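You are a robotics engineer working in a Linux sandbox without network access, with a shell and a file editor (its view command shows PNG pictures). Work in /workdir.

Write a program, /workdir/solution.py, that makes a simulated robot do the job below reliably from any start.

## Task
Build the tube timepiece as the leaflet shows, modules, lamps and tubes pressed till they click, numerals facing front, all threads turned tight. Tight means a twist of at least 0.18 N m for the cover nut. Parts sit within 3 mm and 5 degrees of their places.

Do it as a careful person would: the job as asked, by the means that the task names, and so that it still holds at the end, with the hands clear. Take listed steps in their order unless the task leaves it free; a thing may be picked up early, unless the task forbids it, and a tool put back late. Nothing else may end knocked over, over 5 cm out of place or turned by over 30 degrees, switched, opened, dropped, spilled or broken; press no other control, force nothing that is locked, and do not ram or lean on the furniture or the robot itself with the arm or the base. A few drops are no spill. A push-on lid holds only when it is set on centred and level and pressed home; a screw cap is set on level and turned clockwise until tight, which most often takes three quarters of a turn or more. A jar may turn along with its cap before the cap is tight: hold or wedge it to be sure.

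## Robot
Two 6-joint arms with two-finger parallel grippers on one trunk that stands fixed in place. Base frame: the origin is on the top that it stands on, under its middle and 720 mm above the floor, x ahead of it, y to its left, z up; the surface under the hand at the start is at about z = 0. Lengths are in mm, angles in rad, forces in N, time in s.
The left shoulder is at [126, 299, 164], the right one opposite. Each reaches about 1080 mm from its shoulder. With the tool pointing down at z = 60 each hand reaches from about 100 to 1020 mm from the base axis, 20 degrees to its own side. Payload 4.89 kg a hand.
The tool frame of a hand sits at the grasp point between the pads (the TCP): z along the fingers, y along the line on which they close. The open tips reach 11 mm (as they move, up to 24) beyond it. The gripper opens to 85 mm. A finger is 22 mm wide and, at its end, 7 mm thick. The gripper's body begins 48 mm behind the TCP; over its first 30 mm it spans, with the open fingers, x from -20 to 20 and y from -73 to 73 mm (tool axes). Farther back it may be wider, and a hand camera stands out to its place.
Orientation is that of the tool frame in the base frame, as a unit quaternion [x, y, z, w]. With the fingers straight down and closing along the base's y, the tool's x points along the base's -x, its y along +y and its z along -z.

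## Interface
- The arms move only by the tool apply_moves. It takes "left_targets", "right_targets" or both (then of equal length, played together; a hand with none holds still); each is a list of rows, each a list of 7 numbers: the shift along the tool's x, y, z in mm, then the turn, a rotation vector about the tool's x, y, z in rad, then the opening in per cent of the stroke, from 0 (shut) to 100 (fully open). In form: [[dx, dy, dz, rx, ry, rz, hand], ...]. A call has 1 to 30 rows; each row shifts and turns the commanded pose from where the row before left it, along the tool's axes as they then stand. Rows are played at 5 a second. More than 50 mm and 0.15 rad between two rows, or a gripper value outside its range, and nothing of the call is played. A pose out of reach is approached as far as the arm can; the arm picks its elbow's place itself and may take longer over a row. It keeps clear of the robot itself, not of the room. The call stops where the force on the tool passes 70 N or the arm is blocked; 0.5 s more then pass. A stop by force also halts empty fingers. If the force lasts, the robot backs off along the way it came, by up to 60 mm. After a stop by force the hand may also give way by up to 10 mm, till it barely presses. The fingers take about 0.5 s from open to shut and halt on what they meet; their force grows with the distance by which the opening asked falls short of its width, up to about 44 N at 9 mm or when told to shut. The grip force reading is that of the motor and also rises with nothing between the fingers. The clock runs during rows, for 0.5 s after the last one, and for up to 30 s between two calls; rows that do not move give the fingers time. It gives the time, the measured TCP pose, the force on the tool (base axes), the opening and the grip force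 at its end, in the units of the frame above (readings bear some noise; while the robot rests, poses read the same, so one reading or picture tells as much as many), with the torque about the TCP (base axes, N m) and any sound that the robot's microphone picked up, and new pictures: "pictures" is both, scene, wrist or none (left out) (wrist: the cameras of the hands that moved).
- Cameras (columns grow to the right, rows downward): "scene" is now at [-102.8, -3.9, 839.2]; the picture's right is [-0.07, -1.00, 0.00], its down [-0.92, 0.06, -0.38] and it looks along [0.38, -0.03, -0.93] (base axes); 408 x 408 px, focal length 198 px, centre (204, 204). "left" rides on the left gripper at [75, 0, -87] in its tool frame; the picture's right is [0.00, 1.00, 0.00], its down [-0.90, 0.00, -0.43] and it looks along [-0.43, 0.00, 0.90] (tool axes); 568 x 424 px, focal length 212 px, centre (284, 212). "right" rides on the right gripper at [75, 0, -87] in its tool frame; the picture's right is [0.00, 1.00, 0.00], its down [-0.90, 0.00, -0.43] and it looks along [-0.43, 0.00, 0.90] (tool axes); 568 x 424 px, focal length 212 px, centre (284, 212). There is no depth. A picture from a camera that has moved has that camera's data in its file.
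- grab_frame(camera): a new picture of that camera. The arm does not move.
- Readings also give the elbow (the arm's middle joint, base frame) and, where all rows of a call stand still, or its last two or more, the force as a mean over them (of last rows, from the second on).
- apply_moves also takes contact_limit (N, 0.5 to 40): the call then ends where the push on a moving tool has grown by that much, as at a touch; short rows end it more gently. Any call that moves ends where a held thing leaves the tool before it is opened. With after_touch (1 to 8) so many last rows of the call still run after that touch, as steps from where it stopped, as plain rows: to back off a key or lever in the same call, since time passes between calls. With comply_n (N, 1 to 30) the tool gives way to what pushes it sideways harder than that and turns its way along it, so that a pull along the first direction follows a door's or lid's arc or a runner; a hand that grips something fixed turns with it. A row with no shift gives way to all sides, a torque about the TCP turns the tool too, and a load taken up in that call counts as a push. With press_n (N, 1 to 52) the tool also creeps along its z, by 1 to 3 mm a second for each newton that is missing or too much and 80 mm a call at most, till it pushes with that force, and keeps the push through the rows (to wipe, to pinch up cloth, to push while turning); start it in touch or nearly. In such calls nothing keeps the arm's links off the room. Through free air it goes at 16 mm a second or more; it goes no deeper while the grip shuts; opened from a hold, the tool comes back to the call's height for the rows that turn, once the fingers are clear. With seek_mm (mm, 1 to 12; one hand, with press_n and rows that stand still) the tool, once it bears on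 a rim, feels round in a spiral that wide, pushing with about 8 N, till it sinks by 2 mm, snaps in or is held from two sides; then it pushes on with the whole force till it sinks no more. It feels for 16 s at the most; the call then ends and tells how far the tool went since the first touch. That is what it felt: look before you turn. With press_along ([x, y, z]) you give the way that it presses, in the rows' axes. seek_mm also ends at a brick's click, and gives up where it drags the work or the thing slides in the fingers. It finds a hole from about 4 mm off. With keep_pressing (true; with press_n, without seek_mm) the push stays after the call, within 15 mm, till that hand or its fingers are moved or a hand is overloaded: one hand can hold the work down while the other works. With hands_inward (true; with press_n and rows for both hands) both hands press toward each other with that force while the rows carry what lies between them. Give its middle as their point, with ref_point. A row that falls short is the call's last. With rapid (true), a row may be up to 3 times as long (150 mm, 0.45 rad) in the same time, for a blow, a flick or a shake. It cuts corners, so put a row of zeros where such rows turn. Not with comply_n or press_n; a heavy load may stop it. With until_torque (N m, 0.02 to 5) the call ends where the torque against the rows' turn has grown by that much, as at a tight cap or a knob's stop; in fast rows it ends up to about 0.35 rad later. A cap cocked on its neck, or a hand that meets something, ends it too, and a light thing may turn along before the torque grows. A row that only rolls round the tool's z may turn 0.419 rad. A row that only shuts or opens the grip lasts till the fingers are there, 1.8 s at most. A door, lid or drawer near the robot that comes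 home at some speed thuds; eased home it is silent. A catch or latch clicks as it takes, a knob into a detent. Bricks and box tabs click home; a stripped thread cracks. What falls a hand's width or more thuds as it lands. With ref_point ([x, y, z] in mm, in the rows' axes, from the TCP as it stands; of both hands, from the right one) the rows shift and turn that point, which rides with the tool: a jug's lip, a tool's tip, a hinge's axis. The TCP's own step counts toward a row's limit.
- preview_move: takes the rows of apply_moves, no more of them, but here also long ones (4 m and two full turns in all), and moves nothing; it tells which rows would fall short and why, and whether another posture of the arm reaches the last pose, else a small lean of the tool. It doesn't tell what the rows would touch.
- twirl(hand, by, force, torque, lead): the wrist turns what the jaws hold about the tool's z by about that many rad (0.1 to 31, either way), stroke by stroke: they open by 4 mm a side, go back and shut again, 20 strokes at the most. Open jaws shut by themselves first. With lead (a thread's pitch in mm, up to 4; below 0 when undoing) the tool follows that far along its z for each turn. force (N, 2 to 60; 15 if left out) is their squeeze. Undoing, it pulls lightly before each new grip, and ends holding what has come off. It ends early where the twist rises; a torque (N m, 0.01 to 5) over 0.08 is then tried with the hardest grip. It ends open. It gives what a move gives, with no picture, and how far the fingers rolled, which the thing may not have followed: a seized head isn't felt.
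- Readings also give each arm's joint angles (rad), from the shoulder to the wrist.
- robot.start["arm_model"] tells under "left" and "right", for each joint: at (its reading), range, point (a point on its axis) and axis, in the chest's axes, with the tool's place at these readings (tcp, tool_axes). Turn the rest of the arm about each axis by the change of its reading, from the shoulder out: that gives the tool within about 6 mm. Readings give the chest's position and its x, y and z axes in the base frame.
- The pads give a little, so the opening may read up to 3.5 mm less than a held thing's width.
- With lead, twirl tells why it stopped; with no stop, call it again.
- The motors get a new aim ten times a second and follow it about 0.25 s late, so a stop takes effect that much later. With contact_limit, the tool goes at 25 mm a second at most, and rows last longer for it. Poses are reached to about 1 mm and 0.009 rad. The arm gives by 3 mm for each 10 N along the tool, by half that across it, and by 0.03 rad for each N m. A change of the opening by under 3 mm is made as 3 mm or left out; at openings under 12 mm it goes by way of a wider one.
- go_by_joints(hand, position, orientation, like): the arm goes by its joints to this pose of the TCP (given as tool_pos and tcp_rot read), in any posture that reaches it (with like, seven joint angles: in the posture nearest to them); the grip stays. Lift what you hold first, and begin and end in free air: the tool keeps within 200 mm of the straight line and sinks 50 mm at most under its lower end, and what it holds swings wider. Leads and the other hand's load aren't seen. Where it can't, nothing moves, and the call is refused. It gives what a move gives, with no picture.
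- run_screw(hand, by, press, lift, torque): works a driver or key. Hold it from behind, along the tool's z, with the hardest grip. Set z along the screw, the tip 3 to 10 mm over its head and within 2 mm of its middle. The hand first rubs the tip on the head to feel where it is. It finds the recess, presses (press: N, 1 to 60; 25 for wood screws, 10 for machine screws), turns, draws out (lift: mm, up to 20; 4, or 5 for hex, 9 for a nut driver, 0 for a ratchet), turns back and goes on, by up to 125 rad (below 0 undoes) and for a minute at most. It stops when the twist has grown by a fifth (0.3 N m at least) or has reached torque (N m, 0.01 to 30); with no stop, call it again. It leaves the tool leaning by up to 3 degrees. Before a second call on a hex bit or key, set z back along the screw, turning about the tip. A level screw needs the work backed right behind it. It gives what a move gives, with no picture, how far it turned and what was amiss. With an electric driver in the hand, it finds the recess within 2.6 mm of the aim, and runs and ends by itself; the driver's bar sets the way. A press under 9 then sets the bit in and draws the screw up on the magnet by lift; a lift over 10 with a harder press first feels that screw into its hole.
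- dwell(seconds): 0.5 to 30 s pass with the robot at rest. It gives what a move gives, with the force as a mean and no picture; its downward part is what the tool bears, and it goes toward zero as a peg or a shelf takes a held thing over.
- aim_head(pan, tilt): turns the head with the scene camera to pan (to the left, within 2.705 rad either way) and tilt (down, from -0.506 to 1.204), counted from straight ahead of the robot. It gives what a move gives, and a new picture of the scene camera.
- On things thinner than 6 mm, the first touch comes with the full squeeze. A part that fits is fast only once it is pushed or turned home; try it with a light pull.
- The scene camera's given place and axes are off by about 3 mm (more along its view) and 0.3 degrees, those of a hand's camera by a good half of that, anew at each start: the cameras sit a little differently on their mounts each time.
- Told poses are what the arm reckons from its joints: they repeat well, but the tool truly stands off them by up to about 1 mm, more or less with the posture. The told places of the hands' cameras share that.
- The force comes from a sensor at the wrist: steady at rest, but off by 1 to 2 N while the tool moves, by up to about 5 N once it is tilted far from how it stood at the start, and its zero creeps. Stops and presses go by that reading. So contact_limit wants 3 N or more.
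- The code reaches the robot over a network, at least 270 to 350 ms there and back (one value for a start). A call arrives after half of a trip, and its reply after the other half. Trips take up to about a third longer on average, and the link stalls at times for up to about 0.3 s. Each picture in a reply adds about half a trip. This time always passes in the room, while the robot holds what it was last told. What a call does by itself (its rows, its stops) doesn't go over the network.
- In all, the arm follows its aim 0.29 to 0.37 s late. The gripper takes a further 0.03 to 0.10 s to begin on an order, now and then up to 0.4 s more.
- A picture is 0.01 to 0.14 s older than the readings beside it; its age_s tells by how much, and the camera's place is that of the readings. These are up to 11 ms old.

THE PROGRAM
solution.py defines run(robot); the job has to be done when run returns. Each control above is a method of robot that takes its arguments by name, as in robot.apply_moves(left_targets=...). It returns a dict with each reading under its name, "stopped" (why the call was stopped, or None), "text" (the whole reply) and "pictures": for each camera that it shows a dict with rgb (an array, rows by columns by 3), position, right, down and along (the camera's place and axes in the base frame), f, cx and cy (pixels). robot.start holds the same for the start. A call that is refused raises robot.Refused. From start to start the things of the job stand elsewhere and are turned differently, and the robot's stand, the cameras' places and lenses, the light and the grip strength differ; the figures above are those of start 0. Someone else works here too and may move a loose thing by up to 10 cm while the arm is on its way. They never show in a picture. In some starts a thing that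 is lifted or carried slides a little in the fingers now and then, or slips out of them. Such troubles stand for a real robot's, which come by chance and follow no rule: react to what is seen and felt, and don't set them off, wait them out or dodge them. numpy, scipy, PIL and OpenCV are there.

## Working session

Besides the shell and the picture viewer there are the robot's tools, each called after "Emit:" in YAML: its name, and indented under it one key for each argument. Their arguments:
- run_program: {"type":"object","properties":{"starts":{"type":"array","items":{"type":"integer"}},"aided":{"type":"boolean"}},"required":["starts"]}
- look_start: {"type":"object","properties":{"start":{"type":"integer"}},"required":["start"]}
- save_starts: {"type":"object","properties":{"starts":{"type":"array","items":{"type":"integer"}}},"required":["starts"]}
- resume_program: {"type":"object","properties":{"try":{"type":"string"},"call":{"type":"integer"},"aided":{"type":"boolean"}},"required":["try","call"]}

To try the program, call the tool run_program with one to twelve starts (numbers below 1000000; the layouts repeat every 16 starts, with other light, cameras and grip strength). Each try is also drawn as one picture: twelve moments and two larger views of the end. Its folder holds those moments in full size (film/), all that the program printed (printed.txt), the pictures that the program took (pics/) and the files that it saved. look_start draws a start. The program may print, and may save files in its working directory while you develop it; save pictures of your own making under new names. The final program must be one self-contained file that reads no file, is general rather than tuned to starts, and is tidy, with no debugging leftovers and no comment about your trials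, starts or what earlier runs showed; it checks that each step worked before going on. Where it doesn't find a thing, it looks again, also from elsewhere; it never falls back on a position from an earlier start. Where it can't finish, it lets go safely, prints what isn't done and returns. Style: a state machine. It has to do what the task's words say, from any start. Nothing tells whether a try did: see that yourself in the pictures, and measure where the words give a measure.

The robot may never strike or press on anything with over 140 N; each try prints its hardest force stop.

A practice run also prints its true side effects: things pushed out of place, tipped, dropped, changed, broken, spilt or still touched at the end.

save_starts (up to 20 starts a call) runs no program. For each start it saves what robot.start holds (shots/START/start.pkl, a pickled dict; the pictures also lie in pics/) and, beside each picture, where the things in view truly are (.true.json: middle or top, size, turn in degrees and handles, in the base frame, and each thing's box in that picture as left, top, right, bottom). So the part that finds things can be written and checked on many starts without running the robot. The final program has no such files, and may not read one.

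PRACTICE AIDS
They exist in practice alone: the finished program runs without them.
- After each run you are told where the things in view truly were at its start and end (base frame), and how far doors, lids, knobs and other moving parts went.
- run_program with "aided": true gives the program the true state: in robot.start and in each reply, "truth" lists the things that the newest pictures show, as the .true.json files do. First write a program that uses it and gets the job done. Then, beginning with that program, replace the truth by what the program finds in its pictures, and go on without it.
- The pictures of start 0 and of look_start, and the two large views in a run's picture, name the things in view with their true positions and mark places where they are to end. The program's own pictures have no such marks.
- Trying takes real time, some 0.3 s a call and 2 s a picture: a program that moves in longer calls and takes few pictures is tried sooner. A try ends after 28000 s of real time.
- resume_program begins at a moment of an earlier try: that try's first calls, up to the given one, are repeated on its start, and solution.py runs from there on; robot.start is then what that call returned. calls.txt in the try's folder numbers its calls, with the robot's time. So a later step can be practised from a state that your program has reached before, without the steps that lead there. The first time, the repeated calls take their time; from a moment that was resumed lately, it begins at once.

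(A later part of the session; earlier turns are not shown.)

```bash
cd /workdir && cat src/e_see.py src/f_kit.py
```

```text
# ---------------------------------------------------------------- measuring with pictures

@dataclass
class Paint:
    """A colour as bands of hue, saturation and brightness, and the way it differs from its surroundings."""
    hue: tuple = (-999, 999)
    saturation: tuple = (-1, 9)
    brightness: tuple = (-9, 9)
    tint: tuple = (0, 0, 0)


LIGHTER, DARKER = (0.3, 0.5, 0.2), (-0.3, -0.5, -0.2)
PAINTS = {
    'any': Paint(),
    'white': Paint(saturation=(-1, 0.11), brightness=(-0.55, 9), tint=LIGHTER),
    'grey': Paint(saturation=(-1, 0.115), brightness=(-1.25, -0.2)),
    'metal': Paint(saturation=(-1, 0.13), brightness=(-1.4, 9)),
    'dark': Paint(saturation=(-1, 0.3), brightness=(-9, -1.15)),
    'black': Paint(brightness=(-9, -1.0), tint=DARKER),
    'red': Paint((-16, 25), (0.3, 9), tint=(0.7, -0.7, -0.5)),
    'purple': Paint((48, 88), (0.28, 9), tint=(0.3, -1.1, 0.6)),
    'blue': Paint((104, 142), (0.38, 9), tint=(-0.9, -0.2, 0.8)),
    'green': Paint((-172, -135), (0.35, 9), tint=(-0.9, 0.9, -0.2)),
    'orange': Paint((-50, -18), (0.26, 9), (-1.1, 9), (0.9, -0.2, -0.8)),
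    'brass': Paint((-92, -54), (0.24, 9), tint=(0.7, 0.3, -1.1)),
    'wood': Paint((-70, 15), (0.08, 0.6)),
    'cream': Paint((-100, -55), (0.1, 0.25), (-0.6, 9), (1.0, 0.5, -1.2))}
MAT_TONE, BENCH_TONE = np.array([-0.12, 0.12, -0.3]), np.array([-0.01, -0.01, 0.13])


def tones(image):
    """Red against green, blue against green, and brightness, all as logarithms."""
    red, green, blue = np.moveaxis(np.log(image + 6), -1, 0)
    return np.stack([red - green, blue - green, (red + green + blue) / 3], axis=-1)


def within(values, band, softness):
    return np.clip(np.minimum(values - band[0], band[1] - values) / softness + 0.5, 0, 1)


def camera_pose(picture):
    left, _, right = np.linalg.svd(np.column_stack([picture['right'], picture['down'], picture['along']]))
    return pose(picture['position'], left @ right)


def outline(points, tangents, outward, colour):
    """Edge samples, one to a row: place, direction, the way out, and how the inside differs in colour."""
    return np.hstack(np.broadcast_arrays(points, tangents, outward, np.array(PAINTS[colour].tint, float)))


def moved_edges(edges, frame):
    return np.hstack([carry(frame, edges[:, :3]), edges[:, 3:6] @ frame[:3, :3].T,
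                      edges[:, 6:9] @ frame[:3, :3].T, edges[:, 9:]])


def segment(start, end, outward, colour):
    start, end = np.array(start, float), np.array(end, float)
    length = np.linalg.norm(end - start)
    count = int(length / (1.2 + length / 120))
    shares = (np.arange(count)[:, None] + 1) / (count + 1)
    return outline(start + shares * (end - start), (end - start) / length, outward, colour)


def circle(x, y, z, radius, colour, middle=0.0, span=180.0):
    count = int(np.radians(2 * span) * radius / 1.2)
    angles = np.radians(middle + span * (2 * np.arange(count) + 1 - count) / max(count, 1))
    out = np.column_stack([np.cos(angles), np.sin(angles), 0 * angles])
    return outline((x, y, z) + radius * out, np.cross(Z, out), out, colour)


def silhouette(solid, eye):
    """The edges along which a solid stands out against what is behind it."""
    eye, half, edges = carry(inverse(solid.frame), eye), np.array(solid.half), [np.zeros((0, 12))]
    if solid.radius:
        bearing = np.degrees(np.arctan2(eye[1], eye[0]))
        span = np.degrees(np.arccos(min(solid.radius / (np.hypot(*eye[:2]) + 1e-9), 1)))
        for z in (half[2], -half[2]):
            arc = (bearing + 180, 180 - span) if eye[2] * np.sign(z) > half[2] else (bearing, span)
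            edges.append(circle(0, 0, z, solid.radius, solid.colour, *arc))
        for angle in np.radians([bearing + span, bearing - span] if span else []):
            out = np.array([np.cos(angle), np.sin(angle), 0])
            edges.append(segment(solid.radius * out - half * Z, solid.radius * out + half * Z, out, solid.colour))
    else:
        for (a, b, along), (i, j) in itertools.product([(X, Y, Z), (Y, Z, X), (Z, X, Y)], lattice((1, -1), (1, -1))):
            if (eye @ a * i > half @ a) != (eye @ b * j > half @ b):
                middle, out = half * (i * a + j * b), i * a + j * b
                edges.append(segment(middle - half * along, middle + half * along, out, solid.colour))
    return moved_edges(np.vstack(edges), solid.frame)


def fill(image, pixels, value):
    hull = cv2.convexHull(np.round(16 * np.clip(pixels, -3e4, 3e4)).astype(np.int32))
    cv2.fillConvexPoly(image, hull, value, shift=4)


def hand_solids(gap):
    """The gripper in the tool's frame, a little too large, for telling what it hides."""
    tip, solids = tip_reach(gap), [block(0, 0, 42, 110, -110, -58)]
    for side in (1, -1):
        for length, width, bottom, top in ((23, 8, tip - 14, tip + 0.5), (23, 15, tip - 39, tip - 10),
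                                           (32, 30, -70, tip - 40)):
            solids.append(block(0, side * (gap + width - 0.6) / 2, length, width, bottom, top))
    return solids


def rod(start, end, radius):
    axis = (end - start) / np.linalg.norm(end - start)
    frame = pose((start + end) / 2, Rotation.align_vectors([axis], [Z])[0].as_matrix())
    return Solid(frame, (radius, radius, np.linalg.norm(end - start) / 2 + radius), radius)


def robot_solids(joints, looking=None):
    """The mast and both arms, but for the hand whose camera is looking."""
    solids = [cylinder(0, 0, 48, 0, 60), block(-30, 0, 160, 60, 60, 100), rod(MAST[3, :3], MAST[-6, :3], 32)]
    for hand in HANDS:
        spheres = forward(hand, joints[hand])[1]
        solids.append(cylinder(*spheres[0, :2], 77, 0, 50))
        for link in range(1, list(LINKS).index('gripper') if hand == looking else len(LINKS)):
            solids.append(rod(*spheres[LINK_OF == link][[0, -1]], RADII[LINK_OF == link][0] + 6))
    return solids


class View:
    """A picture with the pose of its camera and the parts of the robot that stand in its way."""

    def __init__(self, picture, frame, blockers=(), zoom=1.0):
        self.image = cv2.GaussianBlur(picture['rgb'].astype(np.float32), (0, 0), 0.55)
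        self.focal, self.centre = zoom * picture['f'], np.array([picture['cx'], picture['cy']]) - 0.5
        self.frame, self.blockers = frame, list(blockers)
        self.clear = ~self.covered(self.blockers)
        self.tones, self.paints = tones(cv2.GaussianBlur(self.image, (0, 0), 0.5)), {}

    @property
    def eye(self):
        return self.frame[:3, 3]

    def pixels(self, in_camera):
        return self.centre + self.focal * in_camera[..., :2] / np.maximum(in_camera[..., 2:], 1e-3)

    def project(self, points):
        return self.pixels(carry(inverse(self.frame), points))

    def ground(self, pixels, height):
        """Where the rays through these pixels meet a level plane."""
        flat = (np.asarray(pixels, float) - self.centre) / self.focal
        rays = np.concatenate([flat, np.ones_like(flat[..., :1])], axis=-1) @ self.frame[:3, :3].T
        return self.eye + rays * (height - self.eye[2]) / np.minimum(rays[..., 2:], -1e-3)

    def inside(self, pixels, margin=3):
        size = np.array(self.image.shape[1::-1]) - 1
        return np.all((pixels > margin) & (pixels < size - margin), axis=-1)

    def scale(self, point):
        """Pixels to the millimetre at this point."""
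        return self.focal / max(carry(inverse(self.frame), point)[2], 20)

    def sample(self, pixels):
        where = np.moveaxis(pixels[..., ::-1], -1, 0)
        return np.stack([ndimage.map_coordinates(self.image[..., channel], where, order=1, mode='nearest')
                         for channel in range(3)], axis=-1)

    def look_up(self, layer, points):
        """The values of a layer over the picture at these points, and zero outside of the picture."""
        where = np.moveaxis(self.project(points)[..., ::-1], -1, 0)
        return ndimage.map_coordinates(layer.astype(np.float32), where, order=1)

    def covered(self, solids, margin=0):
        """The pixels that these solids cover."""
        mask = np.zeros(self.image.shape[:2], np.uint8)
        for solid in solids:
            points = carry(inverse(self.frame), solid.corners())
            if points[:, 2].min() < 5:
                points = carry(inverse(self.frame), solid.points())
            if np.any(points[:, 2] > 5):
                fill(mask, self.pixels(points[points[:, 2] > 5]), 1)
        return cv2.dilate(mask, np.ones((2 * margin + 1,) * 2, np.uint8)) > 0

    def balance(self, bench, solids):
        """Takes out the cast and brightness of the picture by the bare mat and bench in it."""
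        pixels = np.argwhere((self.clear & ~self.covered(solids, 2))[::5, ::5])[:, ::-1] * 5
        points = self.ground(pixels, 0)
        off = self.tones[pixels[:, 1], pixels[:, 0]] - np.where(bench.on_mat(points)[:, None], MAT_TONE, BENCH_TONE)
        bare = bench.holds(points, -25)
        self.tones = self.tones - np.median(off[bare] if bare.sum() > 30 else off, axis=0).astype(np.float32)

    def paint(self, colour):
        """How well each pixel agrees with a colour, from 0 to 1."""
        if colour not in self.paints:
            paint, (red, blue, brightness) = PAINTS[colour], np.moveaxis(self.tones, -1, 0)
            saturation = np.hypot(red, blue)
            self.paints[colour] = np.minimum.reduce([
                within(np.degrees(np.arctan2(blue, red)), paint.hue, 10), within(brightness, paint.brightness, 0.25),
                within(saturation, paint.saturation, 0.01 + 0.25 * saturation), self.clear]).astype(np.float32)
        return self.paints[colour]

    def shows(self, points, solids=(), margin=0.6):
        """Which points are in the picture with nothing in the way."""
        seen = self.inside(self.project(points))
        clutter, rays = Clutter([*self.blockers, *solids], hollow=True), self.eye - points
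        lengths = np.linalg.norm(rays, axis=1)
        travelled = np.full(len(points), 2.5)
        for _ in range(45):
            open_ = np.flatnonzero(seen & (travelled < lengths - 25))
            if not len(open_):
                break
            room = clutter.distances(points[open_] + rays[open_] * (travelled / lengths)[open_, None])
            seen[open_] = room > np.minimum(margin, 0.1 * travelled[open_] - 0.3)
            travelled[open_] += np.maximum(room, 1.2)
        return seen

    def across(self, edges, relative):
        """The edges' pixels and their outward normals in the picture."""
        points = carry(relative, edges[:, :3])
        pixels = self.pixels(points)
        along = self.pixels(points + 0.1 * edges[:, 3:6] @ relative[:3, :3].T) - pixels
        out = self.pixels(points + 0.1 * edges[:, 6:9] @ relative[:3, :3].T) - pixels
        normals = along[:, ::-1] * (1, -1) / (np.linalg.norm(along, axis=1, keepdims=True) + 1e-9)
        return pixels, normals * np.where((normals * out).sum(1, keepdims=True) < 0, -1, 1)

    def contrast(self, pixels, normals, tints):
        """How strongly the picture steps across each row of edge samples, in the way that its tint asks."""
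        inner, outer = self.sample(pixels - 0.6 * normals), self.sample(pixels + 0.6 * normals)
        step = (inner - outer) / ((inner + outer).mean((-1, -2), keepdims=True) / 2 + 25)
        return np.where(np.any(tints != 0, axis=-1), (step * tints).sum(-1), np.sqrt((step ** 2).mean(-1)))

    def match(self, edges, relative, reach):
        """Looks across each edge sample for the step in the picture: its pixel, normal and weight."""
        pixels, normals = self.across(edges, relative)
        offsets = np.arange(-reach - 0.25, reach + 0.3, 0.25)
        response = self.contrast(pixels[:, None] + offsets[:, None] * normals[:, None], normals[:, None],
                                 edges[:, None, 9:])
        middle, before, after = response[:, 1:-1], response[:, :-2], response[:, 2:]
        peaks = np.where((middle >= before) & (middle > after), middle, 0)
        best = np.argmax(np.minimum(peaks, 0.25 + 0.1 * peaks) * np.exp(-0.5 * (offsets[1:-1] / reach) ** 2), axis=1)
        rows = np.arange(len(edges))
        low, top, high = before[rows, best], middle[rows, best], after[rows, best]
        shift = offsets[best + 1] + np.clip(0.125 * (low - high) / np.minimum(low - 2 * top + high, -1e-6), -0.2, 0.2)
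        return pixels + shift[:, None] * normals, normals, np.clip((peaks[rows, best] - 0.025) / 0.08, 0, 1)


def nudge(params):
    """A small motion from three shifts in mm and three turns in degrees."""
    return pose(params[:3], Rotation.from_rotvec(np.radians(params[3:6])).as_matrix())


def register(sights, spreads, reaches=(3.0, 2.0, 1.25)):
    """Fits parameters so that edges fall on the steps in the pictures.

    A sight is a view, its edges and a function from the parameters to the edges' frame as the camera
    has it. Spreads say how far each parameter may be expected to stray from zero. Returns the
    parameters, the share of edges that were found in place and how far each parameter is in doubt.
    """
    spreads = np.array(spreads, float)
    params, free = np.zeros(len(spreads)), np.flatnonzero(spreads)
    prior = np.diag(spreads[free] ** -2.0)
    for reach in reaches:
        matches = [view.match(edges, relative(params), reach) for view, edges, relative in sights]
        strengths = np.concatenate([strength for _, _, strength in matches])

        def misses(trial):
            return np.concatenate([((view.pixels(carry(relative(trial), edges[:, :3])) - found) * normals).sum(1)
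                                   for (view, edges, relative), (found, normals, _) in zip(sights, matches)])

        for tolerance in (reach / 2, reach / 3, reach / 4):
            miss = misses(params)
            slopes = np.column_stack([(misses(params + 0.01 * np.eye(len(params))[i]) - miss) / 0.01 for i in free])
            weights = strengths / (1 + (miss / tolerance) ** 2) / 0.6 ** 2
            normal = slopes.T @ (slopes * weights[:, None]) + prior
            params[free] -= np.linalg.solve(normal, slopes.T @ (weights * miss) + prior @ params[free])
    doubt = np.zeros(len(spreads))
    doubt[free] = np.sqrt(np.diag(np.linalg.inv(normal)))
    return params, float(np.mean((np.abs(misses(params)) < 0.7) & (strengths > 0.25))), doubt


# ---------------------------------------------------------------- the kit

@dataclass
class Pinch:
    """Where the fingers may take a part: a point, the way they close, the width, and how low they may reach."""
    point: tuple
    azimuth: float
    width: float
    floor: float
    cost: float = 0.0


@dataclass(eq=False)
class Kind:
    """The shape of a thing. Its origin is at the middle of its foot, its front is toward -y.

    It is found by its key colour. Period is the turn after which it looks the same, 0 if it is round.
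    Tips are the turns about x at which it can lie, and entry is how far above its seat it meets the socket.
    """
    name: str
    key: str
    solids: list
    holes: tuple = ()
    period: int = 360
    tips: tuple = (0,)
    pinches: tuple = ()
    entry: float = 0.0
    glass: tuple = ()

    def edges(self, eye):
        return np.vstack([silhouette(solid, eye) for solid in self.solids if solid.edged]
                         + [hole for hole in self.holes if eye[2] > hole[0, 2]])

    def at(self, frame):
        return [solid.moved(frame) for solid in self.solids]

    @cached_property
    def corners(self):
        return np.vstack([solid.corners() for solid in (*self.solids, *self.glass)])

    @cached_property
    def points(self):
        return np.vstack([solid.points() for solid in (*self.solids, *self.glass)])

    @cached_property
    def middle(self):
        return (self.corners.min(0) + self.corners.max(0)) / 2

    @cached_property
    def keynote(self):
        """The middle of the part of it that has the key colour."""
        return next(solid for solid in self.solids if solid.colour == self.key).frame[:3, 3]

    @cached_property
    def radius(self):
        return np.linalg.norm(self.corners - self.middle, axis=1).max()

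    def lying(self, tip):
        """Its pose when it lies so on level ground, with its middle over the origin."""
        frame = turn(X, tip) @ pose(-self.middle)
        return shifted(frame, -carry(frame, self.corners)[:, 2].min() * Z)


def module(name, colour, length, plug, components, pinches):
    solids = [block(0, 0, plug, 6, 0, 7, 'black'), block(0, 0, length, 24, 7, 8.6, colour),
              block(2.8 - length / 2, -9.2, 5.6, 5.6, 8.6, 8.65, 'white', edged=False), *components]
    corner = segment((-length / 2, -4, 8.6), (8 - length / 2, -12, 8.6), X + Y, 'white')
    return Kind(name, colour, solids, (corner,), tips=(0, 38, -38, 125, -125, 180), pinches=pinches, entry=7)


def all_round(height, width, floor, cost=0.0):
    return tuple(Pinch((0, 0, height), azimuth, width, floor, cost) for azimuth in range(0, 180, 15))


BOARD, ROW, BACK, HOLDER_TOP, SUNK = 27.6, -19.0, 24.0, 14.0, 7.0
TUBE_PLACES, LAMP_PLACES, STUD_PLACES = (-88, -62, -13, 13, 62, 88), (-37.5, 37.5), (-120, 120)
MODULE_PLACES = ((-75, 'red', 54.5, 39.4), (0, 'blue', 48.6, 31.4), (70, 'purple', 40.5, 23.4))
COVER_BORES = (*[(x, 11) for x in TUBE_PLACES], *[(x, 6.8) for x in LAMP_PLACES], *[(x, 3.6) for x in STUD_PLACES])

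PLINTH = Kind('plinth', 'green', [
    block(0, 0, 272, 90, 0, 26, 'wood', edged=False), block(0, 0, 262, 80, 26, BOARD, 'green'),
    *[block(x, BACK, pad, 28.5, BOARD, BOARD + 0.1, colour) for x, colour, pad, _ in MODULE_PLACES],
    *[block(x, BACK, socket, 11.4, BOARD, 35.6, 'dark') for x, _, _, socket in MODULE_PLACES],
    *[cylinder(x, ROW, 11, BOARD, 36.6, 'white') for x in TUBE_PLACES],
    *[cylinder(x, ROW, 7, BOARD, 36.2, 'white') for x in LAMP_PLACES],
    *[cylinder(x, ROW, 3, BOARD, 51.6, edged=False) for x in STUD_PLACES]],
    (*[circle(x, ROW, 36.6, 3.9, 'black', 90, 140) for x in TUBE_PLACES],
     *[circle(x, ROW, 36.2, 2.5, 'black') for x in LAMP_PLACES]))
SUPPLY = module('supply module', 'red', 50, 33,
                [block(12, 0, 16, 16, 8.6, 17, 'metal'), cylinder(-8, 2, 5, 8.6, 18.6, 'metal')],
                (Pinch((3.5, 1, 13), 0, 33, 9.6), Pinch((7, 0, 13), 90, 16, 9.6, 35)))
CONTROLLER = module('controller module', 'blue', 44, 25,
                    [block(8, 0, 20, 16, 8.6, 16.5, 'metal'), block(-10, 2, 8, 8, 8.6, 9.6, 'dark')],
                    (Pinch((8, 0, 13.5), 0, 20, 10.4), Pinch((4, 0, 13), 90, 16, 9.6, 15)))
TIMEKEEPER = module('timekeeper module', 'purple', 36, 17, [cylinder(5, 0, 9.6, 8.6, 16.7, 'metal')],
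                    tuple(Pinch((5, 0, 13), azimuth, 19.4, 9.6, cost)
                          for azimuth, cost in ((0, 0), (90, 5), (45, 10), (135, 10))))
SPACER = Kind('spacer', 'brass', [cylinder(0, 0, 6.6, 0, 11.4, 'brass')],
              period=0, tips=(0, 90), pinches=all_round(7, 13.4, 2), entry=23)
COVER = Kind('cover', 'dark', [block(0, 0, 262, 38, 0, 4, 'dark', bores=COVER_BORES)],
             tuple(circle(x, 0, z, radius, 'any') for x, radius in COVER_BORES for z in (0, 4)), period=180,
             pinches=tuple(Pinch((x, 0, z), 90, 38, z - 3.5, abs(x) + 9 * (z - 2))
                           for x in (0, 25, -25) for z in (2, 4.3)), entry=12)
NUT = Kind('nut', 'cream', [cylinder(0, 0, 7, 0, 4.5, 'brass'), cylinder(0, 0, 12.6, 4.5, 14.6, 'cream')],
           (circle(0, 0, 14.6, 3.1, 'black'),), period=0, tips=(0, 90, 180), pinches=all_round(9.5, 25.8, 2.5),
           entry=8.6)
LAMP = Kind('lamp', 'orange', [cylinder(0, 0, 2, 0, 7, edged=False), cylinder(0, 0, 6, 7, 28.8, 'white'),
                               cylinder(0, 0, 2.7, 28.8, 40.5, 'orange')],
            period=0, tips=(90,), pinches=all_round(23, 12.1, 16) + all_round(23, 12.1, 8.5, 40), entry=7)
TUBE = Kind('tube', 'black', [
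    cylinder(0, 0, 3.5, 0, 7, edged=False), cylinder(0, 0, 9.3, 7, 15, 'black'),
    cylinder(0, 0, 6.5, 15, 47.6, 'black', edged=False), cylinder(0, 0, 7.25, 47.6, 48, 'white')],
    period=0, tips=(90,), pinches=all_round(46, 18, 36.5) + all_round(38, 18, 15, 40), entry=7.2,
    glass=(cylinder(0, 0, 9.1, 15, 64),))
TUBE_HOLDER = Kind('tube holder', 'grey', [block(0, 0, 190, 88, 0, HOLDER_TOP, 'grey')],
                   tuple(circle(x, y, HOLDER_TOP, radius, 'black') for y in (-26, 26)
                         for x, radius in ((-75, 5.9), (-25, 5.9), (25, 5.9), (75, 3.25))))
MODULE_HOLDER = Kind('module holder', 'grey', [block(0, 0, 215, 36, 0, HOLDER_TOP, 'grey')], period=180)
COVER_REST = Kind('cover rest', 'brass', [block(0, 0, 184, 14, 0, 6, 'brass'),
                                          *[block(x, 0, 14, 50, 0, 12, 'brass') for x in (-85, 85)]], period=180)
SLOTS = {TUBE: lattice((-75, -25, 25), (-26, 26), [SUNK]), LAMP: lattice([75], (-26, 26), [SUNK]),
         SUPPLY: [(73, 0, SUNK)], CONTROLLER: [(3, 0, SUNK)], TIMEKEEPER: [(-75, 0, SUNK)]}
MODULES = (SUPPLY, CONTROLLER, TIMEKEEPER)
TOPS = {PLINTH: BOARD, COVER: 4, TUBE_HOLDER: HOLDER_TOP, MODULE_HOLDER: HOLDER_TOP}
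REST_TOP = 12.0

SEATS = [*[(kind, upright(x, BACK, 28.6)) for kind, (x, *_) in zip(MODULES, MODULE_PLACES)],
         *[(SPACER, upright(x, ROW, BOARD)) for x in STUD_PLACES], (COVER, upright(0, ROW, 39.6)),
         *[(NUT, upright(x, ROW, 43.6)) for x in STUD_PLACES], *[(LAMP, upright(x, ROW, 29.4)) for x in LAMP_PLACES],
         *[(TUBE, upright(x, ROW, 29.7)) for x in TUBE_PLACES]]
KIT = Counter(kind for kind, _ in SEATS)


@dataclass(eq=False)
class Thing:
    kind: Kind
    frame: np.ndarray
    merit: float = 0.0
    seated: bool = False

    @property
    def middle(self):
        return carry(self.frame, self.kind.middle)


def solids_of(things, glass=False):
    return [solid.moved(thing.frame) for thing in things for solid in (*thing.kind.solids, *thing.kind.glass * glass)]
```

```bash
cd /workdir && cat src/g_find.py src/h_grasp.py src/i_chart.py
```

```text
# ---------------------------------------------------------------- finding things in pictures

def find_mat(views):
    """The bench, from where the blue mat lies in pictures of the scene camera, or None."""
    step = 4
    xs, ys = np.arange(60, 620, step), np.arange(-SHOULDER[1] - 20 - MAT_LENGTH, 1300, step)
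    points, evidence = lattice(xs, ys, [0]), 0
    for view in views:
        seen = view.look_up(view.clear, points) > 0.99
        blueness = view.look_up(view.tones[..., 1] - view.tones[..., 0], points)
        bare = np.median(blueness[seen & (points[:, 0] < 200) & (np.abs(points[:, 1]) < 500)])
        evidence = evidence + seen * (2 * within(blueness - bare, (0.12, 0.42), 0.06) - 1)
    evidence = np.clip(evidence, -1, 1).reshape(len(xs), len(ys)).astype(np.float32)
    mat = np.ones((MAT_DEPTH // step, MAT_LENGTH // step), np.float32)
    _, best, _, (column, row) = cv2.minMaxLoc(cv2.matchTemplate(evidence, mat, cv2.TM_CCORR))
    return Bench(float(xs[row] + MAT_DEPTH), float(ys[column] + MAT_LENGTH)) if best > 0.1 * mat.size else None


def visible_edges(view, kind, frame, others=()):
    edges = kind.edges(carry(inverse(frame), view.eye))
    return edges[view.shows(carry(frame, edges[:, :3]), [*kind.at(frame), *others])]


def fit(views, kind, frame, spreads, others=(), reaches=(3.0, 2.0, 1.25), pivot=None):
    """Refines a thing's pose from its edges, and tells what share of them was found in place.

    Spreads are along and about the pivot's axes; the pivot is upright in the thing's middle unless given.
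    """
    pivot = pose(carry(frame, kind.middle)) if pivot is None else pivot
    local = inverse(pivot) @ frame
    sights = [(view, visible_edges(view, kind, frame, others),
               lambda params, base=inverse(view.frame) @ pivot: base @ nudge(params) @ local) for view in views]
    if sum(len(edges) for _, edges, _ in sights) < 12:
        return frame, 0.0
    params, share, _ = register([sight for sight in sights if len(sight[1])], spreads, reaches)
    return pivot @ nudge(params) @ local, share


class Search:
    """Looks for things by their colours in one view, leaving aside what the known things explain."""

    def __init__(self, view, bench, known):
        self.view, self.bench, self.known = view, bench, known
        solids, self.explained = solids_of(known), np.zeros(view.clear.shape, np.float32)
        for colour in {solid.colour for solid in solids} - {'any', 'metal'}:
            near = view.covered([solid for solid in solids if solid.colour == colour], 3)
            self.explained = np.maximum(self.explained, near * (view.paint(colour) > 0.1))
        self.layers = {}

    def layer(self, colour, corner, size):
        """A window of the evidence for a colour: 1 for it, 0 against it, a half where the picture does not tell."""
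        if colour not in self.layers:
            layer = np.where(self.view.clear, self.view.paint(colour) * (1 - self.explained / 2), 0.5)
            self.layers[colour] = layer.astype(np.float32)
        move = np.float32([[1, 0, -corner[0]], [0, 1, -corner[1]]])
        return cv2.warpAffine(self.layers[colour], move, tuple(size), flags=cv2.INTER_NEAREST, borderValue=0.5)

    def sketch(self, kind, frame, margin):
        """The thing drawn into a window of the picture: the window's corner and a mask for each colour."""
        relative, side = inverse(self.view.frame) @ frame, np.sign(carry(inverse(frame), self.view.eye)[2])
        pixels = np.clip(self.view.pixels(carry(relative, kind.corners)), -60, np.add(self.view.clear.shape[::-1], 60))
        corner = pixels.min(0).astype(int) - margin
        labels = np.zeros((pixels.max(0).astype(int) + margin + 1 - corner)[::-1], np.uint8)
        colours = list(dict.fromkeys(solid.colour for solid in kind.solids))
        for solid in sorted(kind.solids, key=lambda solid: side * solid.frame[2, 3]):
            fill(labels, self.view.pixels(carry(relative, solid.corners())) - corner, 1 + colours.index(solid.colour))
            for x, radius in solid.bores:
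                fill(labels, self.view.pixels(carry(relative, DRUM[:16] * (radius, radius, 2) + (x, 0, 2))) - corner, 0)
        return corner, {colour: labels == 1 + index for index, colour in enumerate(colours)}

    def compare(self, kind, frame, reach):
        """Shifts a pose by up to reach mm to where its colours agree best. Returns the agreement and the pose."""
        middle = carry(frame, kind.middle)
        scale = self.view.scale(middle)
        reach, total = int(reach * scale) + 1, 0
        corner, masks = self.sketch(kind, frame, 0)
        for colour in masks.keys() - {'any'}:
            layer = self.layer(colour, corner - reach, np.add(masks[colour].shape[::-1], 2 * reach))
            gain = 2 * layer - 1 if colour == kind.key else layer - max(layer.mean(), 0.3)
            total = total + cv2.matchTemplate(gain, masks[colour].astype(np.float32), cv2.TM_CCORR)
        _, best, _, shift = cv2.minMaxLoc(total)
        moved = self.view.ground(self.view.project(middle) + shift - reach, middle[2])
        return best / scale ** 2, shifted(frame, moved - middle)

    def overlap(self, kind, frame):
        """How fully the key colour fills its place and keeps to it, from 0 to 1."""
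        rim = int(5 * self.view.scale(carry(frame, kind.middle))) + 2
        corner, masks = self.sketch(kind, frame, rim)
        key = masks[kind.key]
        layer = self.layer(kind.key, corner, key.shape[::-1])
        outside = ndimage.distance_transform_edt(~np.any(list(masks.values()), axis=0))
        told = layer != 0.5
        spill = layer[told & (outside > 1.5) & (outside <= rim)].sum()
        return layer[told & key].sum() / (max((told & key).sum(), 0.6 * key.sum()) + spill + 1e-6)

    def spots(self, kind):
        """Pixels in the middle of patches of the key colour that are about as large as they should be."""
        evidence = self.view.paint(kind.key) * (1 - self.explained)
        labels, count = ndimage.label(cv2.dilate(evidence, np.ones((5, 5), np.uint8)) > 0.5)
        indices = np.arange(1, count + 1)
        for area, (row, column) in zip(ndimage.sum(evidence, labels, indices),
                                       ndimage.center_of_mass(evidence, labels, indices)):
            point = self.view.ground((column, row), 12)
            if self.bench.holds(point) and 10 < area / self.view.scale(point) ** 2 < 6 * kind.radius ** 2:
                yield np.array([column, row])

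    def guesses(self, kind, pixel):
        """For each way in which a thing could rest with its key colour at this pixel, the pose that suits best."""
        grounds = [(None, 0.0, kind.tips)] + [(None, SUNK, (0,))] * (kind in SLOTS)
        grounds += [(thing, thing.frame[2, 3] + TOPS[thing.kind], kind.tips) for thing in self.known if thing.kind in TOPS]
        for thing, height, tips in grounds:
            for tip in tips:
                lying = shifted(kind.lying(tip), height * Z)
                place = self.view.ground(pixel, carry(lying, kind.keynote)[2])
                if thing and np.any(np.abs(carry(inverse(thing.frame), place)[:2]) > thing.kind.corners.max(0)[:2]):
                    continue
                frames = [turn(Z, yaw) @ lying for yaw in range(0, 1 if kind.period == 0 and tip % 180 == 0 else 360, 15)]
                yield max((self.compare(kind, shifted(frame, place - carry(frame, kind.keynote)), kind.radius / 3)
                           for frame in frames), key=lambda result: result[0])


def find_slab(searches, kind, bench, level=0.0):
    """The likeliest place of a large, flat thing in several views, with its overlap for a merit."""
    step, top = 3, next(solid for solid in kind.solids if solid.colour == kind.key)
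    height = top.frame[2, 3] + top.half[2] + level
    xs, ys = np.arange(-60, bench.far + 30, step), np.arange(bench.left - MAT_LENGTH - 150, bench.left + 140, step)
    points, sums, counts = lattice(xs, ys, [height]), 0, 0.1
    for search in searches:
        weight = search.view.look_up(search.view.clear, points) * bench.holds(points, 10)
        sums = sums + weight * (search.view.look_up(search.view.paint(kind.key) * (1 - search.explained), points) - 0.3)
        counts = counts + weight
    evidence, best = (sums / counts).reshape(len(xs), len(ys)).astype(np.float32), []
    span = np.arange(-50, 51) * step
    for yaw in range(0, 180, 3):
        beyond = (np.abs(carry(turn(Z, -yaw), lattice(span, span, [0]))) - top.half)[:, :2].max(1)
        kernel = np.select([beyond < 0, beyond < 12], [1, -1]).reshape(len(span), -1).astype(np.float32)
        _, value, _, (column, row) = cv2.minMaxLoc(cv2.filter2D(evidence, -1, kernel, borderType=cv2.BORDER_CONSTANT))
        best.append((value, xs[row], ys[column], yaw))
    _, x, y, yaw = max(best)
    frames = [upright(x, y, level, yaw + flip) for flip in range(0, kind.period, 180)]
    frame = max(frames, key=lambda frame: sum(search.compare(kind, frame, 4)[0] for search in searches))
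    return Thing(kind, frame, max(search.overlap(kind, frame) for search in searches))


LEVEL, SURE, TALLEST = (3, 3, 0.7, 0, 0, 1), 0.45, 75.0


def home_in(views, kind, frame, spreads, others=(), pivot=None):
    """Fits a pose in a wide and then in a narrow stage."""
    frame, _ = fit(views, kind, frame, spreads, others, (8, 6, 4), pivot)
    return fit(views, kind, frame, spreads, others, pivot=pivot)


def find_again(view, bench, kind, frame, others=()):
    """A large thing's pose in a view: near the given pose if it fits there, else wherever its colours show."""
    found, share = home_in([view], kind, frame, LEVEL, others)
    if share < 0.5:
        rough = find_slab([Search(view, bench, [])], kind, bench).frame
        found, share = max([(found, share), home_in([view], kind, rough, LEVEL, others)], key=lambda fit: fit[1])
    if share < 0.3:
        raise Trouble(f'the {kind.name} does not show')
    return found


def sight_of(view, thing, solids):
    """How much a view has to say about a thing: little if it is far off, nothing if it is hidden."""
    points = carry(thing.frame, thing.kind.middle + (thing.kind.corners - thing.kind.middle) / 2)
    seen = view.shows(points[points[:, 2] >= np.median(points[:, 2])], solids).mean()
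    return min(view.scale(thing.middle), 1.3) ** 2 * max(2 * seen - 1, 0)


def judge(searches, kind, frame, solids, free=False):
    """Refines a rough pose in the views that show it best, and gives it a merit by its colours and edges."""
    weights = np.array([sight_of(search.view, Thing(kind, frame), solids) for search in searches])
    chosen = [index for index in np.argsort(-weights)[:3] if weights[index] > 0.2 * weights.max()]
    if not chosen:
        return Thing(kind, frame)
    standing = kind.period == 0 and abs(frame[2, 2]) > 0.99
    spreads = (3, 3, 2 * free, 8 * free, 8 * free, 0 if standing else 8)
    frame, share = home_in([searches[index].view for index in chosen], kind, frame, spreads, solids)
    overlap = np.average([searches[index].overlap(kind, frame) for index in chosen], weights=weights[chosen])
    return Thing(kind, frame, (overlap + share) / 2)


def find_parts(views, bench, known, kind, near=None, within_mm=np.inf):
    """The parts of a kind that the views show besides the known things, the surest first."""
    searches, solids, found, tried = [Search(view, bench, known) for view in views], solids_of(known), [], []
    spots = [(search, pixel, search.view.ground(pixel, kind.keynote[2])) for search in searches
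             for pixel in search.spots(kind)]
    for search, pixel, place in sorted(spots, key=lambda spot: -spot[0].view.scale(spot[2])):
        if near is not None and np.linalg.norm((place - near)[:2]) > within_mm:
            continue
        if any(np.linalg.norm(search.view.project(thing.middle) - pixel) < kind.radius * search.view.scale(place)
               for thing in found) or sum(np.linalg.norm(place - other) < 12 for other in tried) > 1:
            continue
        tried.append(place)
        guesses = sorted(search.guesses(kind, pixel), key=lambda guess: -guess[0])
        things = [judge(searches, kind, frame, solids) for value, frame in guesses[:5] if value > 0.4 * guesses[0][0]]
        best = max(things, key=lambda thing: thing.merit + 0.06 * (lean_of(thing.frame) < 1), default=None)
        if DEBUG and things: print('     ',kind.name,place.round(),' '.join('%.2f(z%.0f t%.0f y%.0f)'%(t.merit,t.frame[2,3],lean_of(t.frame),yaw_of(t.frame)) for t in things))
        if best and best.merit > SURE and all(np.linalg.norm(best.middle - thing.middle) > 10 for thing in found):
            found.append(best)
    return sorted(found, key=lambda thing: -thing.merit)


def read_mark(view, frame, solids):
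    """A tube's pose turned so that its white mark is at its front, or None if the view does not show the mark."""
    angles = np.arange(0, 360, 3)
    out = np.column_stack([np.sin(np.radians(angles)), -np.cos(np.radians(angles)), 0 * angles])
    ring = carry(frame, 9.6 * out + 11 * Z)
    rays = view.eye - ring
    facing = (out @ frame[:3, :3].T * rays).sum(1) / np.linalg.norm(rays, axis=1)
    seen = (facing > 0.15) & (facing > 0.4 * facing.max()) & view.shows(ring, solids)
    light = np.mean([view.look_up(view.tones[..., 2], ring + rise * frame[:3, 2]) for rise in (-0.7, 0.7)], axis=0)
    light = ndimage.uniform_filter1d(light, 5, mode='wrap')
    peak = np.where(seen, light - np.maximum(np.roll(light, 8), np.roll(light, -8)), 0)
    if DEBUG: print('      mark %.2f at %d'%(peak.max(),yaw_of(frame)+angles[peak.argmax()]))
    return frame @ turn(Z, angles[peak.argmax()]) if peak.max() > 0.45 else None
DEBUG=True


# ---------------------------------------------------------------- choosing how to take a part

TILTS = (0, 6, -6, 12, -12, 20, -20, 28, -28, 36, -36, 45, -45, 55, -55, 65, -65)
BITES = lattice(np.arange(2, 12.1, 0.5), np.arange(-8, 8.1))
HOVER, RELEASE, SWEEP, STROKE = 55.0, 9.0, 24, 15


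@dataclass
class Grasp:
    """A way to take a part and to set it down: held is the part's pose in the tool's frame."""
    hand: str
    pinch: Pinch
    opening: float
    held: np.ndarray
    seat: np.ndarray
    cost: float


def spun(frame, degrees):
    """A pose turned about the upright through its origin."""
    return pose(frame[:3, 3], (turn(Z, degrees) @ frame)[:3, :3])


def way_out(tool):
    """The direction nearest to upward in which the open fingers slide off a part."""
    way = Z - tool[2, 1] * tool[:3, 1]
    return way / np.linalg.norm(way)


def holds(thing):
    """The ways in which the fingers can close on a thing as it lies: cost, pinch and its pose in the tool's frame."""
    ground = carry(thing.frame, thing.kind.corners)[:, 2].min() if lean_of(thing.frame) > 5 else -99
    for pinch, flip, tilt in itertools.product(thing.kind.pinches, (90, 270), TILTS):
        local = pose(pinch.point) @ turn(Z, pinch.azimuth + flip) @ DOWN @ turn(Y, tilt)
        tool = thing.frame @ local
        lean = lean_of(tool @ DOWN)
        if abs(tool[2, 1]) > (0.1 if thing.kind.period == 0 else 0.3) or lean > 50:
            continue
        depth, side = BITES.T
        quality = np.minimum(depth, 11 - np.abs(side)) + 0.05 * (depth - np.abs(side))
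        for frame, floor in ((local, pinch.floor), (tool, ground + 1.3)):
            dip = 11 * abs(frame[2, 0]) + (pinch.width / 2 + 12) * abs(frame[2, 1])
            quality[frame[2, 3] + depth * frame[2, 2] + side * frame[2, 0] - dip < floor - 0.11] = 0
        best = np.argmax(quality)
        if quality[best] >= 2:
            local = local @ pose((side[best], 0, depth[best] - tip_reach(pinch.width)))
            yield pinch.cost + lean + abs(tilt) + 10 * max(3.5 - quality[best], 0), pinch, inverse(local)


def shortage(planner, tools, opening, wanted):
    """The cost of lacking room at these poses; infinite where one of them is not free."""
    cost = 0
    for tool, least in zip(tools, wanted):
        own, things = planner.room(tool, opening)
        if own < 0 or things < least:
            return np.inf
        cost = max(cost, 1.5 * max(14 - own, 0) + 5 * max(least + 3 - things, 0) * (least > 1))
    return cost


def picking_cost(planner, tool, pinch):
    """The cost of coming down on a part and the opening to do it with."""
    tools = [shifted(tool, height * way_out(tool)) for height in (0, 5, 14, 30, HOVER)]
    return min((shortage(planner, tools, pinch.width + spare, (0.6, 2, 2.5, 3, 5)) + cost, pinch.width + spare)
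               for spare, cost in ((13, 0), (8, 8)))


def stroke(planner, tool, opening, limit=300):
    """How far the tool can turn clockwise from here."""
    return next((angle - STROKE for angle in range(STROKE, limit + 1, STROKE)
                 if min(planner.room(spun(tool, -angle), opening)) < 1.5
                 or joints_for(planner.hand, spun(tool, -angle))[5] * joints_for(planner.hand, tool)[5] < 0
                 and abs(joints_for(planner.hand, spun(tool, -angle))[5]) > 2.7), limit)


def setting_cost(planner, kind, tool, pinch, plinth):
    """The cost of setting a part down with the tool at this pose: on the plinth if one is given."""
    opening = pinch.width + RELEASE
    tools = [shifted(tool, height * Z) for height in (0, 10, 30, HOVER)]
    if plinth is None:
        return shortage(planner, tools, opening, (0.5, 3, 5, 5))
    if kind is TUBE:
        tools += [spun(tool, SWEEP), spun(tool, -SWEEP)]
    cost = shortage(planner, tools, opening, (0.5, 1.5, 3, 5, 0, 0))
    if kind is NUT and cost < np.inf:
        angle = stroke(planner, tool, opening)
        cost += 6000 / angle if angle >= 90 else np.inf
    return cost + np.linalg.norm((carry(tool, CAMERA) - plinth[:3, 3])[:2]) / 20


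def best_grasp(planners, thing, seats, plinth, active, failed=()):
    """The cheapest way to bring a thing to one of the seats, or None. Poses like those that failed cost more."""
    best, settings = None, {}
    for cost, pinch, held in sorted(holds(thing), key=lambda hold: hold[0]):
        if best and cost >= best.cost - 12:
            break
        for hand, planner in planners.items():
            tool = thing.frame @ inverse(held)
            pick_cost, opening = picking_cost(planner, tool, pinch)
            pick_cost += 20 * sum(angle_between(tool, other) < 20 for other in failed)
            if pick_cost == np.inf:
                continue
            for seat in seats:
                tool = seat @ inverse(held)
                if thing.kind is NUT and plinth is not None and lean_of(tool @ DOWN) > 1:
                    continue
                key = (hand, *(np.round(tool[:3].ravel(), 2) + 0))
                if key not in settings:
                    settings[key] = setting_cost(planner, thing.kind, tool, pinch, plinth)
                grasp = Grasp(hand, pinch, opening, held, seat, cost + pick_cost + settings[key] + 6 * (hand != active))
                if grasp.cost < (best.cost if best else np.inf):
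                    best = grasp
    return best


def turned_seats(kind, seat, keyed=True):
    """A seat at each of the turns at which a part may sit in it."""
    period = 360 if kind is TUBE and keyed else kind.period or 15
    return [spun(seat, angle) for angle in range(0, 360, period if keyed else 30)]


class Chart:
    """What is known of the bench and of the things on it."""

    def __init__(self, bench):
        self.bench, self.things, self.floor = bench, [], TALLEST
        self.load = self.held = None

    def all_of(self, kind):
        return [thing for thing in self.things if thing.kind is kind]

    def loose(self, *kinds):
        return [thing for thing in self.apart_from() if thing.kind in kinds and not thing.seated]

    def apart_from(self, *things):
        return [thing for thing in self.things if thing not in things and thing is not self.load]

    @property
    def plinth(self):
        return self.all_of(PLINTH)[0]

    def searches(self, views, *without):
        return [Search(view, self.bench, self.apart_from(*without)) for view in views]

    def judge(self, views, thing, free=False):
        return judge(self.searches(views, thing), thing.kind, thing.frame, solids_of(self.apart_from(thing)), free)

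    def measure(self, host, view, in_the_way=()):
        """Brings the plinth or the holder, with all that sits on it, to where a view shows it."""
        solids = [*solids_of(self.apart_from(host), glass=True), *in_the_way]
        frame = find_again(view, self.bench, host.kind, upright(*host.frame[:2, 3], 0, yaw_of(host.frame)), solids)
        change = frame @ inverse(host.frame)
        for thing in self.things:
            if thing is host or thing.seated and host.kind is PLINTH:
                thing.frame = change @ thing.frame

    def free_slots(self, kind):
        """The places in the holder in which no part of this kind is known to stand."""
        slots = [holder.frame @ pose(slot) for holder in self.all_of(TUBE_HOLDER) for slot in SLOTS[kind]]
        return [slot for slot in slots if all(distance(slot, thing.frame) > 20 for thing in self.all_of(kind))]

    def find_slab(self, views, kind, levels=(0,)):
        searches = self.searches(views)
        found = [self.judge(views, find_slab(searches, kind, self.bench, level)) for level in levels]
        return [thing for thing in sorted(found, key=lambda thing: -thing.merit)[:1] if thing.merit > SURE]

    def find_tube_holder(self, views):
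        """The holder, turned so that the tubes in it stand at their end."""
        def tubes_at_end(frame):
            return sum(self.judge(views, Thing(TUBE, frame @ pose(slot))).merit for slot in SLOTS[TUBE][:2])

        return [Thing(TUBE_HOLDER, max(holder.frame, spun(holder.frame, 180), key=tubes_at_end))
                for holder in self.find_slab(views, TUBE_HOLDER)]

    def find(self, views, kind, near=None, within_mm=np.inf):
        """Things of a kind that the views show and that are not on the chart.

        Tubes are looked for outside of their holder only near a given place.
        """
        if kind is COVER:
            return self.find_slab(views, COVER, (REST_TOP, 0))
        if kind is TUBE:
            tubes = [self.judge(views, Thing(TUBE, slot)) for slot in self.free_slots(TUBE)]
            tubes = [tube for tube in tubes if tube.merit > 0.4]
            if tubes or near is None:
                return tubes
        return find_parts(views, self.bench, self.apart_from(), kind, near, within_mm)

    def revise(self, views):
        """Forgets the loose parts that the views show to be gone, and notes the missing things that they show."""
        for thing in self.loose(*KIT):
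            if max(sight_of(view, thing, solids_of(self.apart_from(thing))) for view in views) > 0.5:
                if self.judge(views, thing).merit < 0.28:
                    print(f'the {thing.kind.name} is no longer where it was')
                    self.things.remove(thing)
        if not self.all_of(TUBE_HOLDER):
            self.things += self.find_tube_holder(views)
        for kind in (COVER, TUBE, *MODULES, NUT, LAMP, SPACER):
            missing = KIT[kind] - len(self.all_of(kind))
            for thing in self.find(views, kind)[:missing] if missing else ():
                self.note(thing)

    def note(self, thing):
        """Puts a part on the chart, and with it what it rests in."""
        self.things.append(thing)
        if thing.kind is COVER and thing.frame[2, 3] > REST_TOP / 2 and not self.all_of(COVER_REST):
            self.things.append(Thing(COVER_REST, shifted(thing.frame, -REST_TOP * Z)))
        if thing.kind in MODULES and abs(thing.frame[2, 3] - SUNK) < 1 and not self.all_of(MODULE_HOLDER):
            self.things.append(Thing(MODULE_HOLDER, thing.frame @ inverse(pose(SLOTS[thing.kind][0]))))
```

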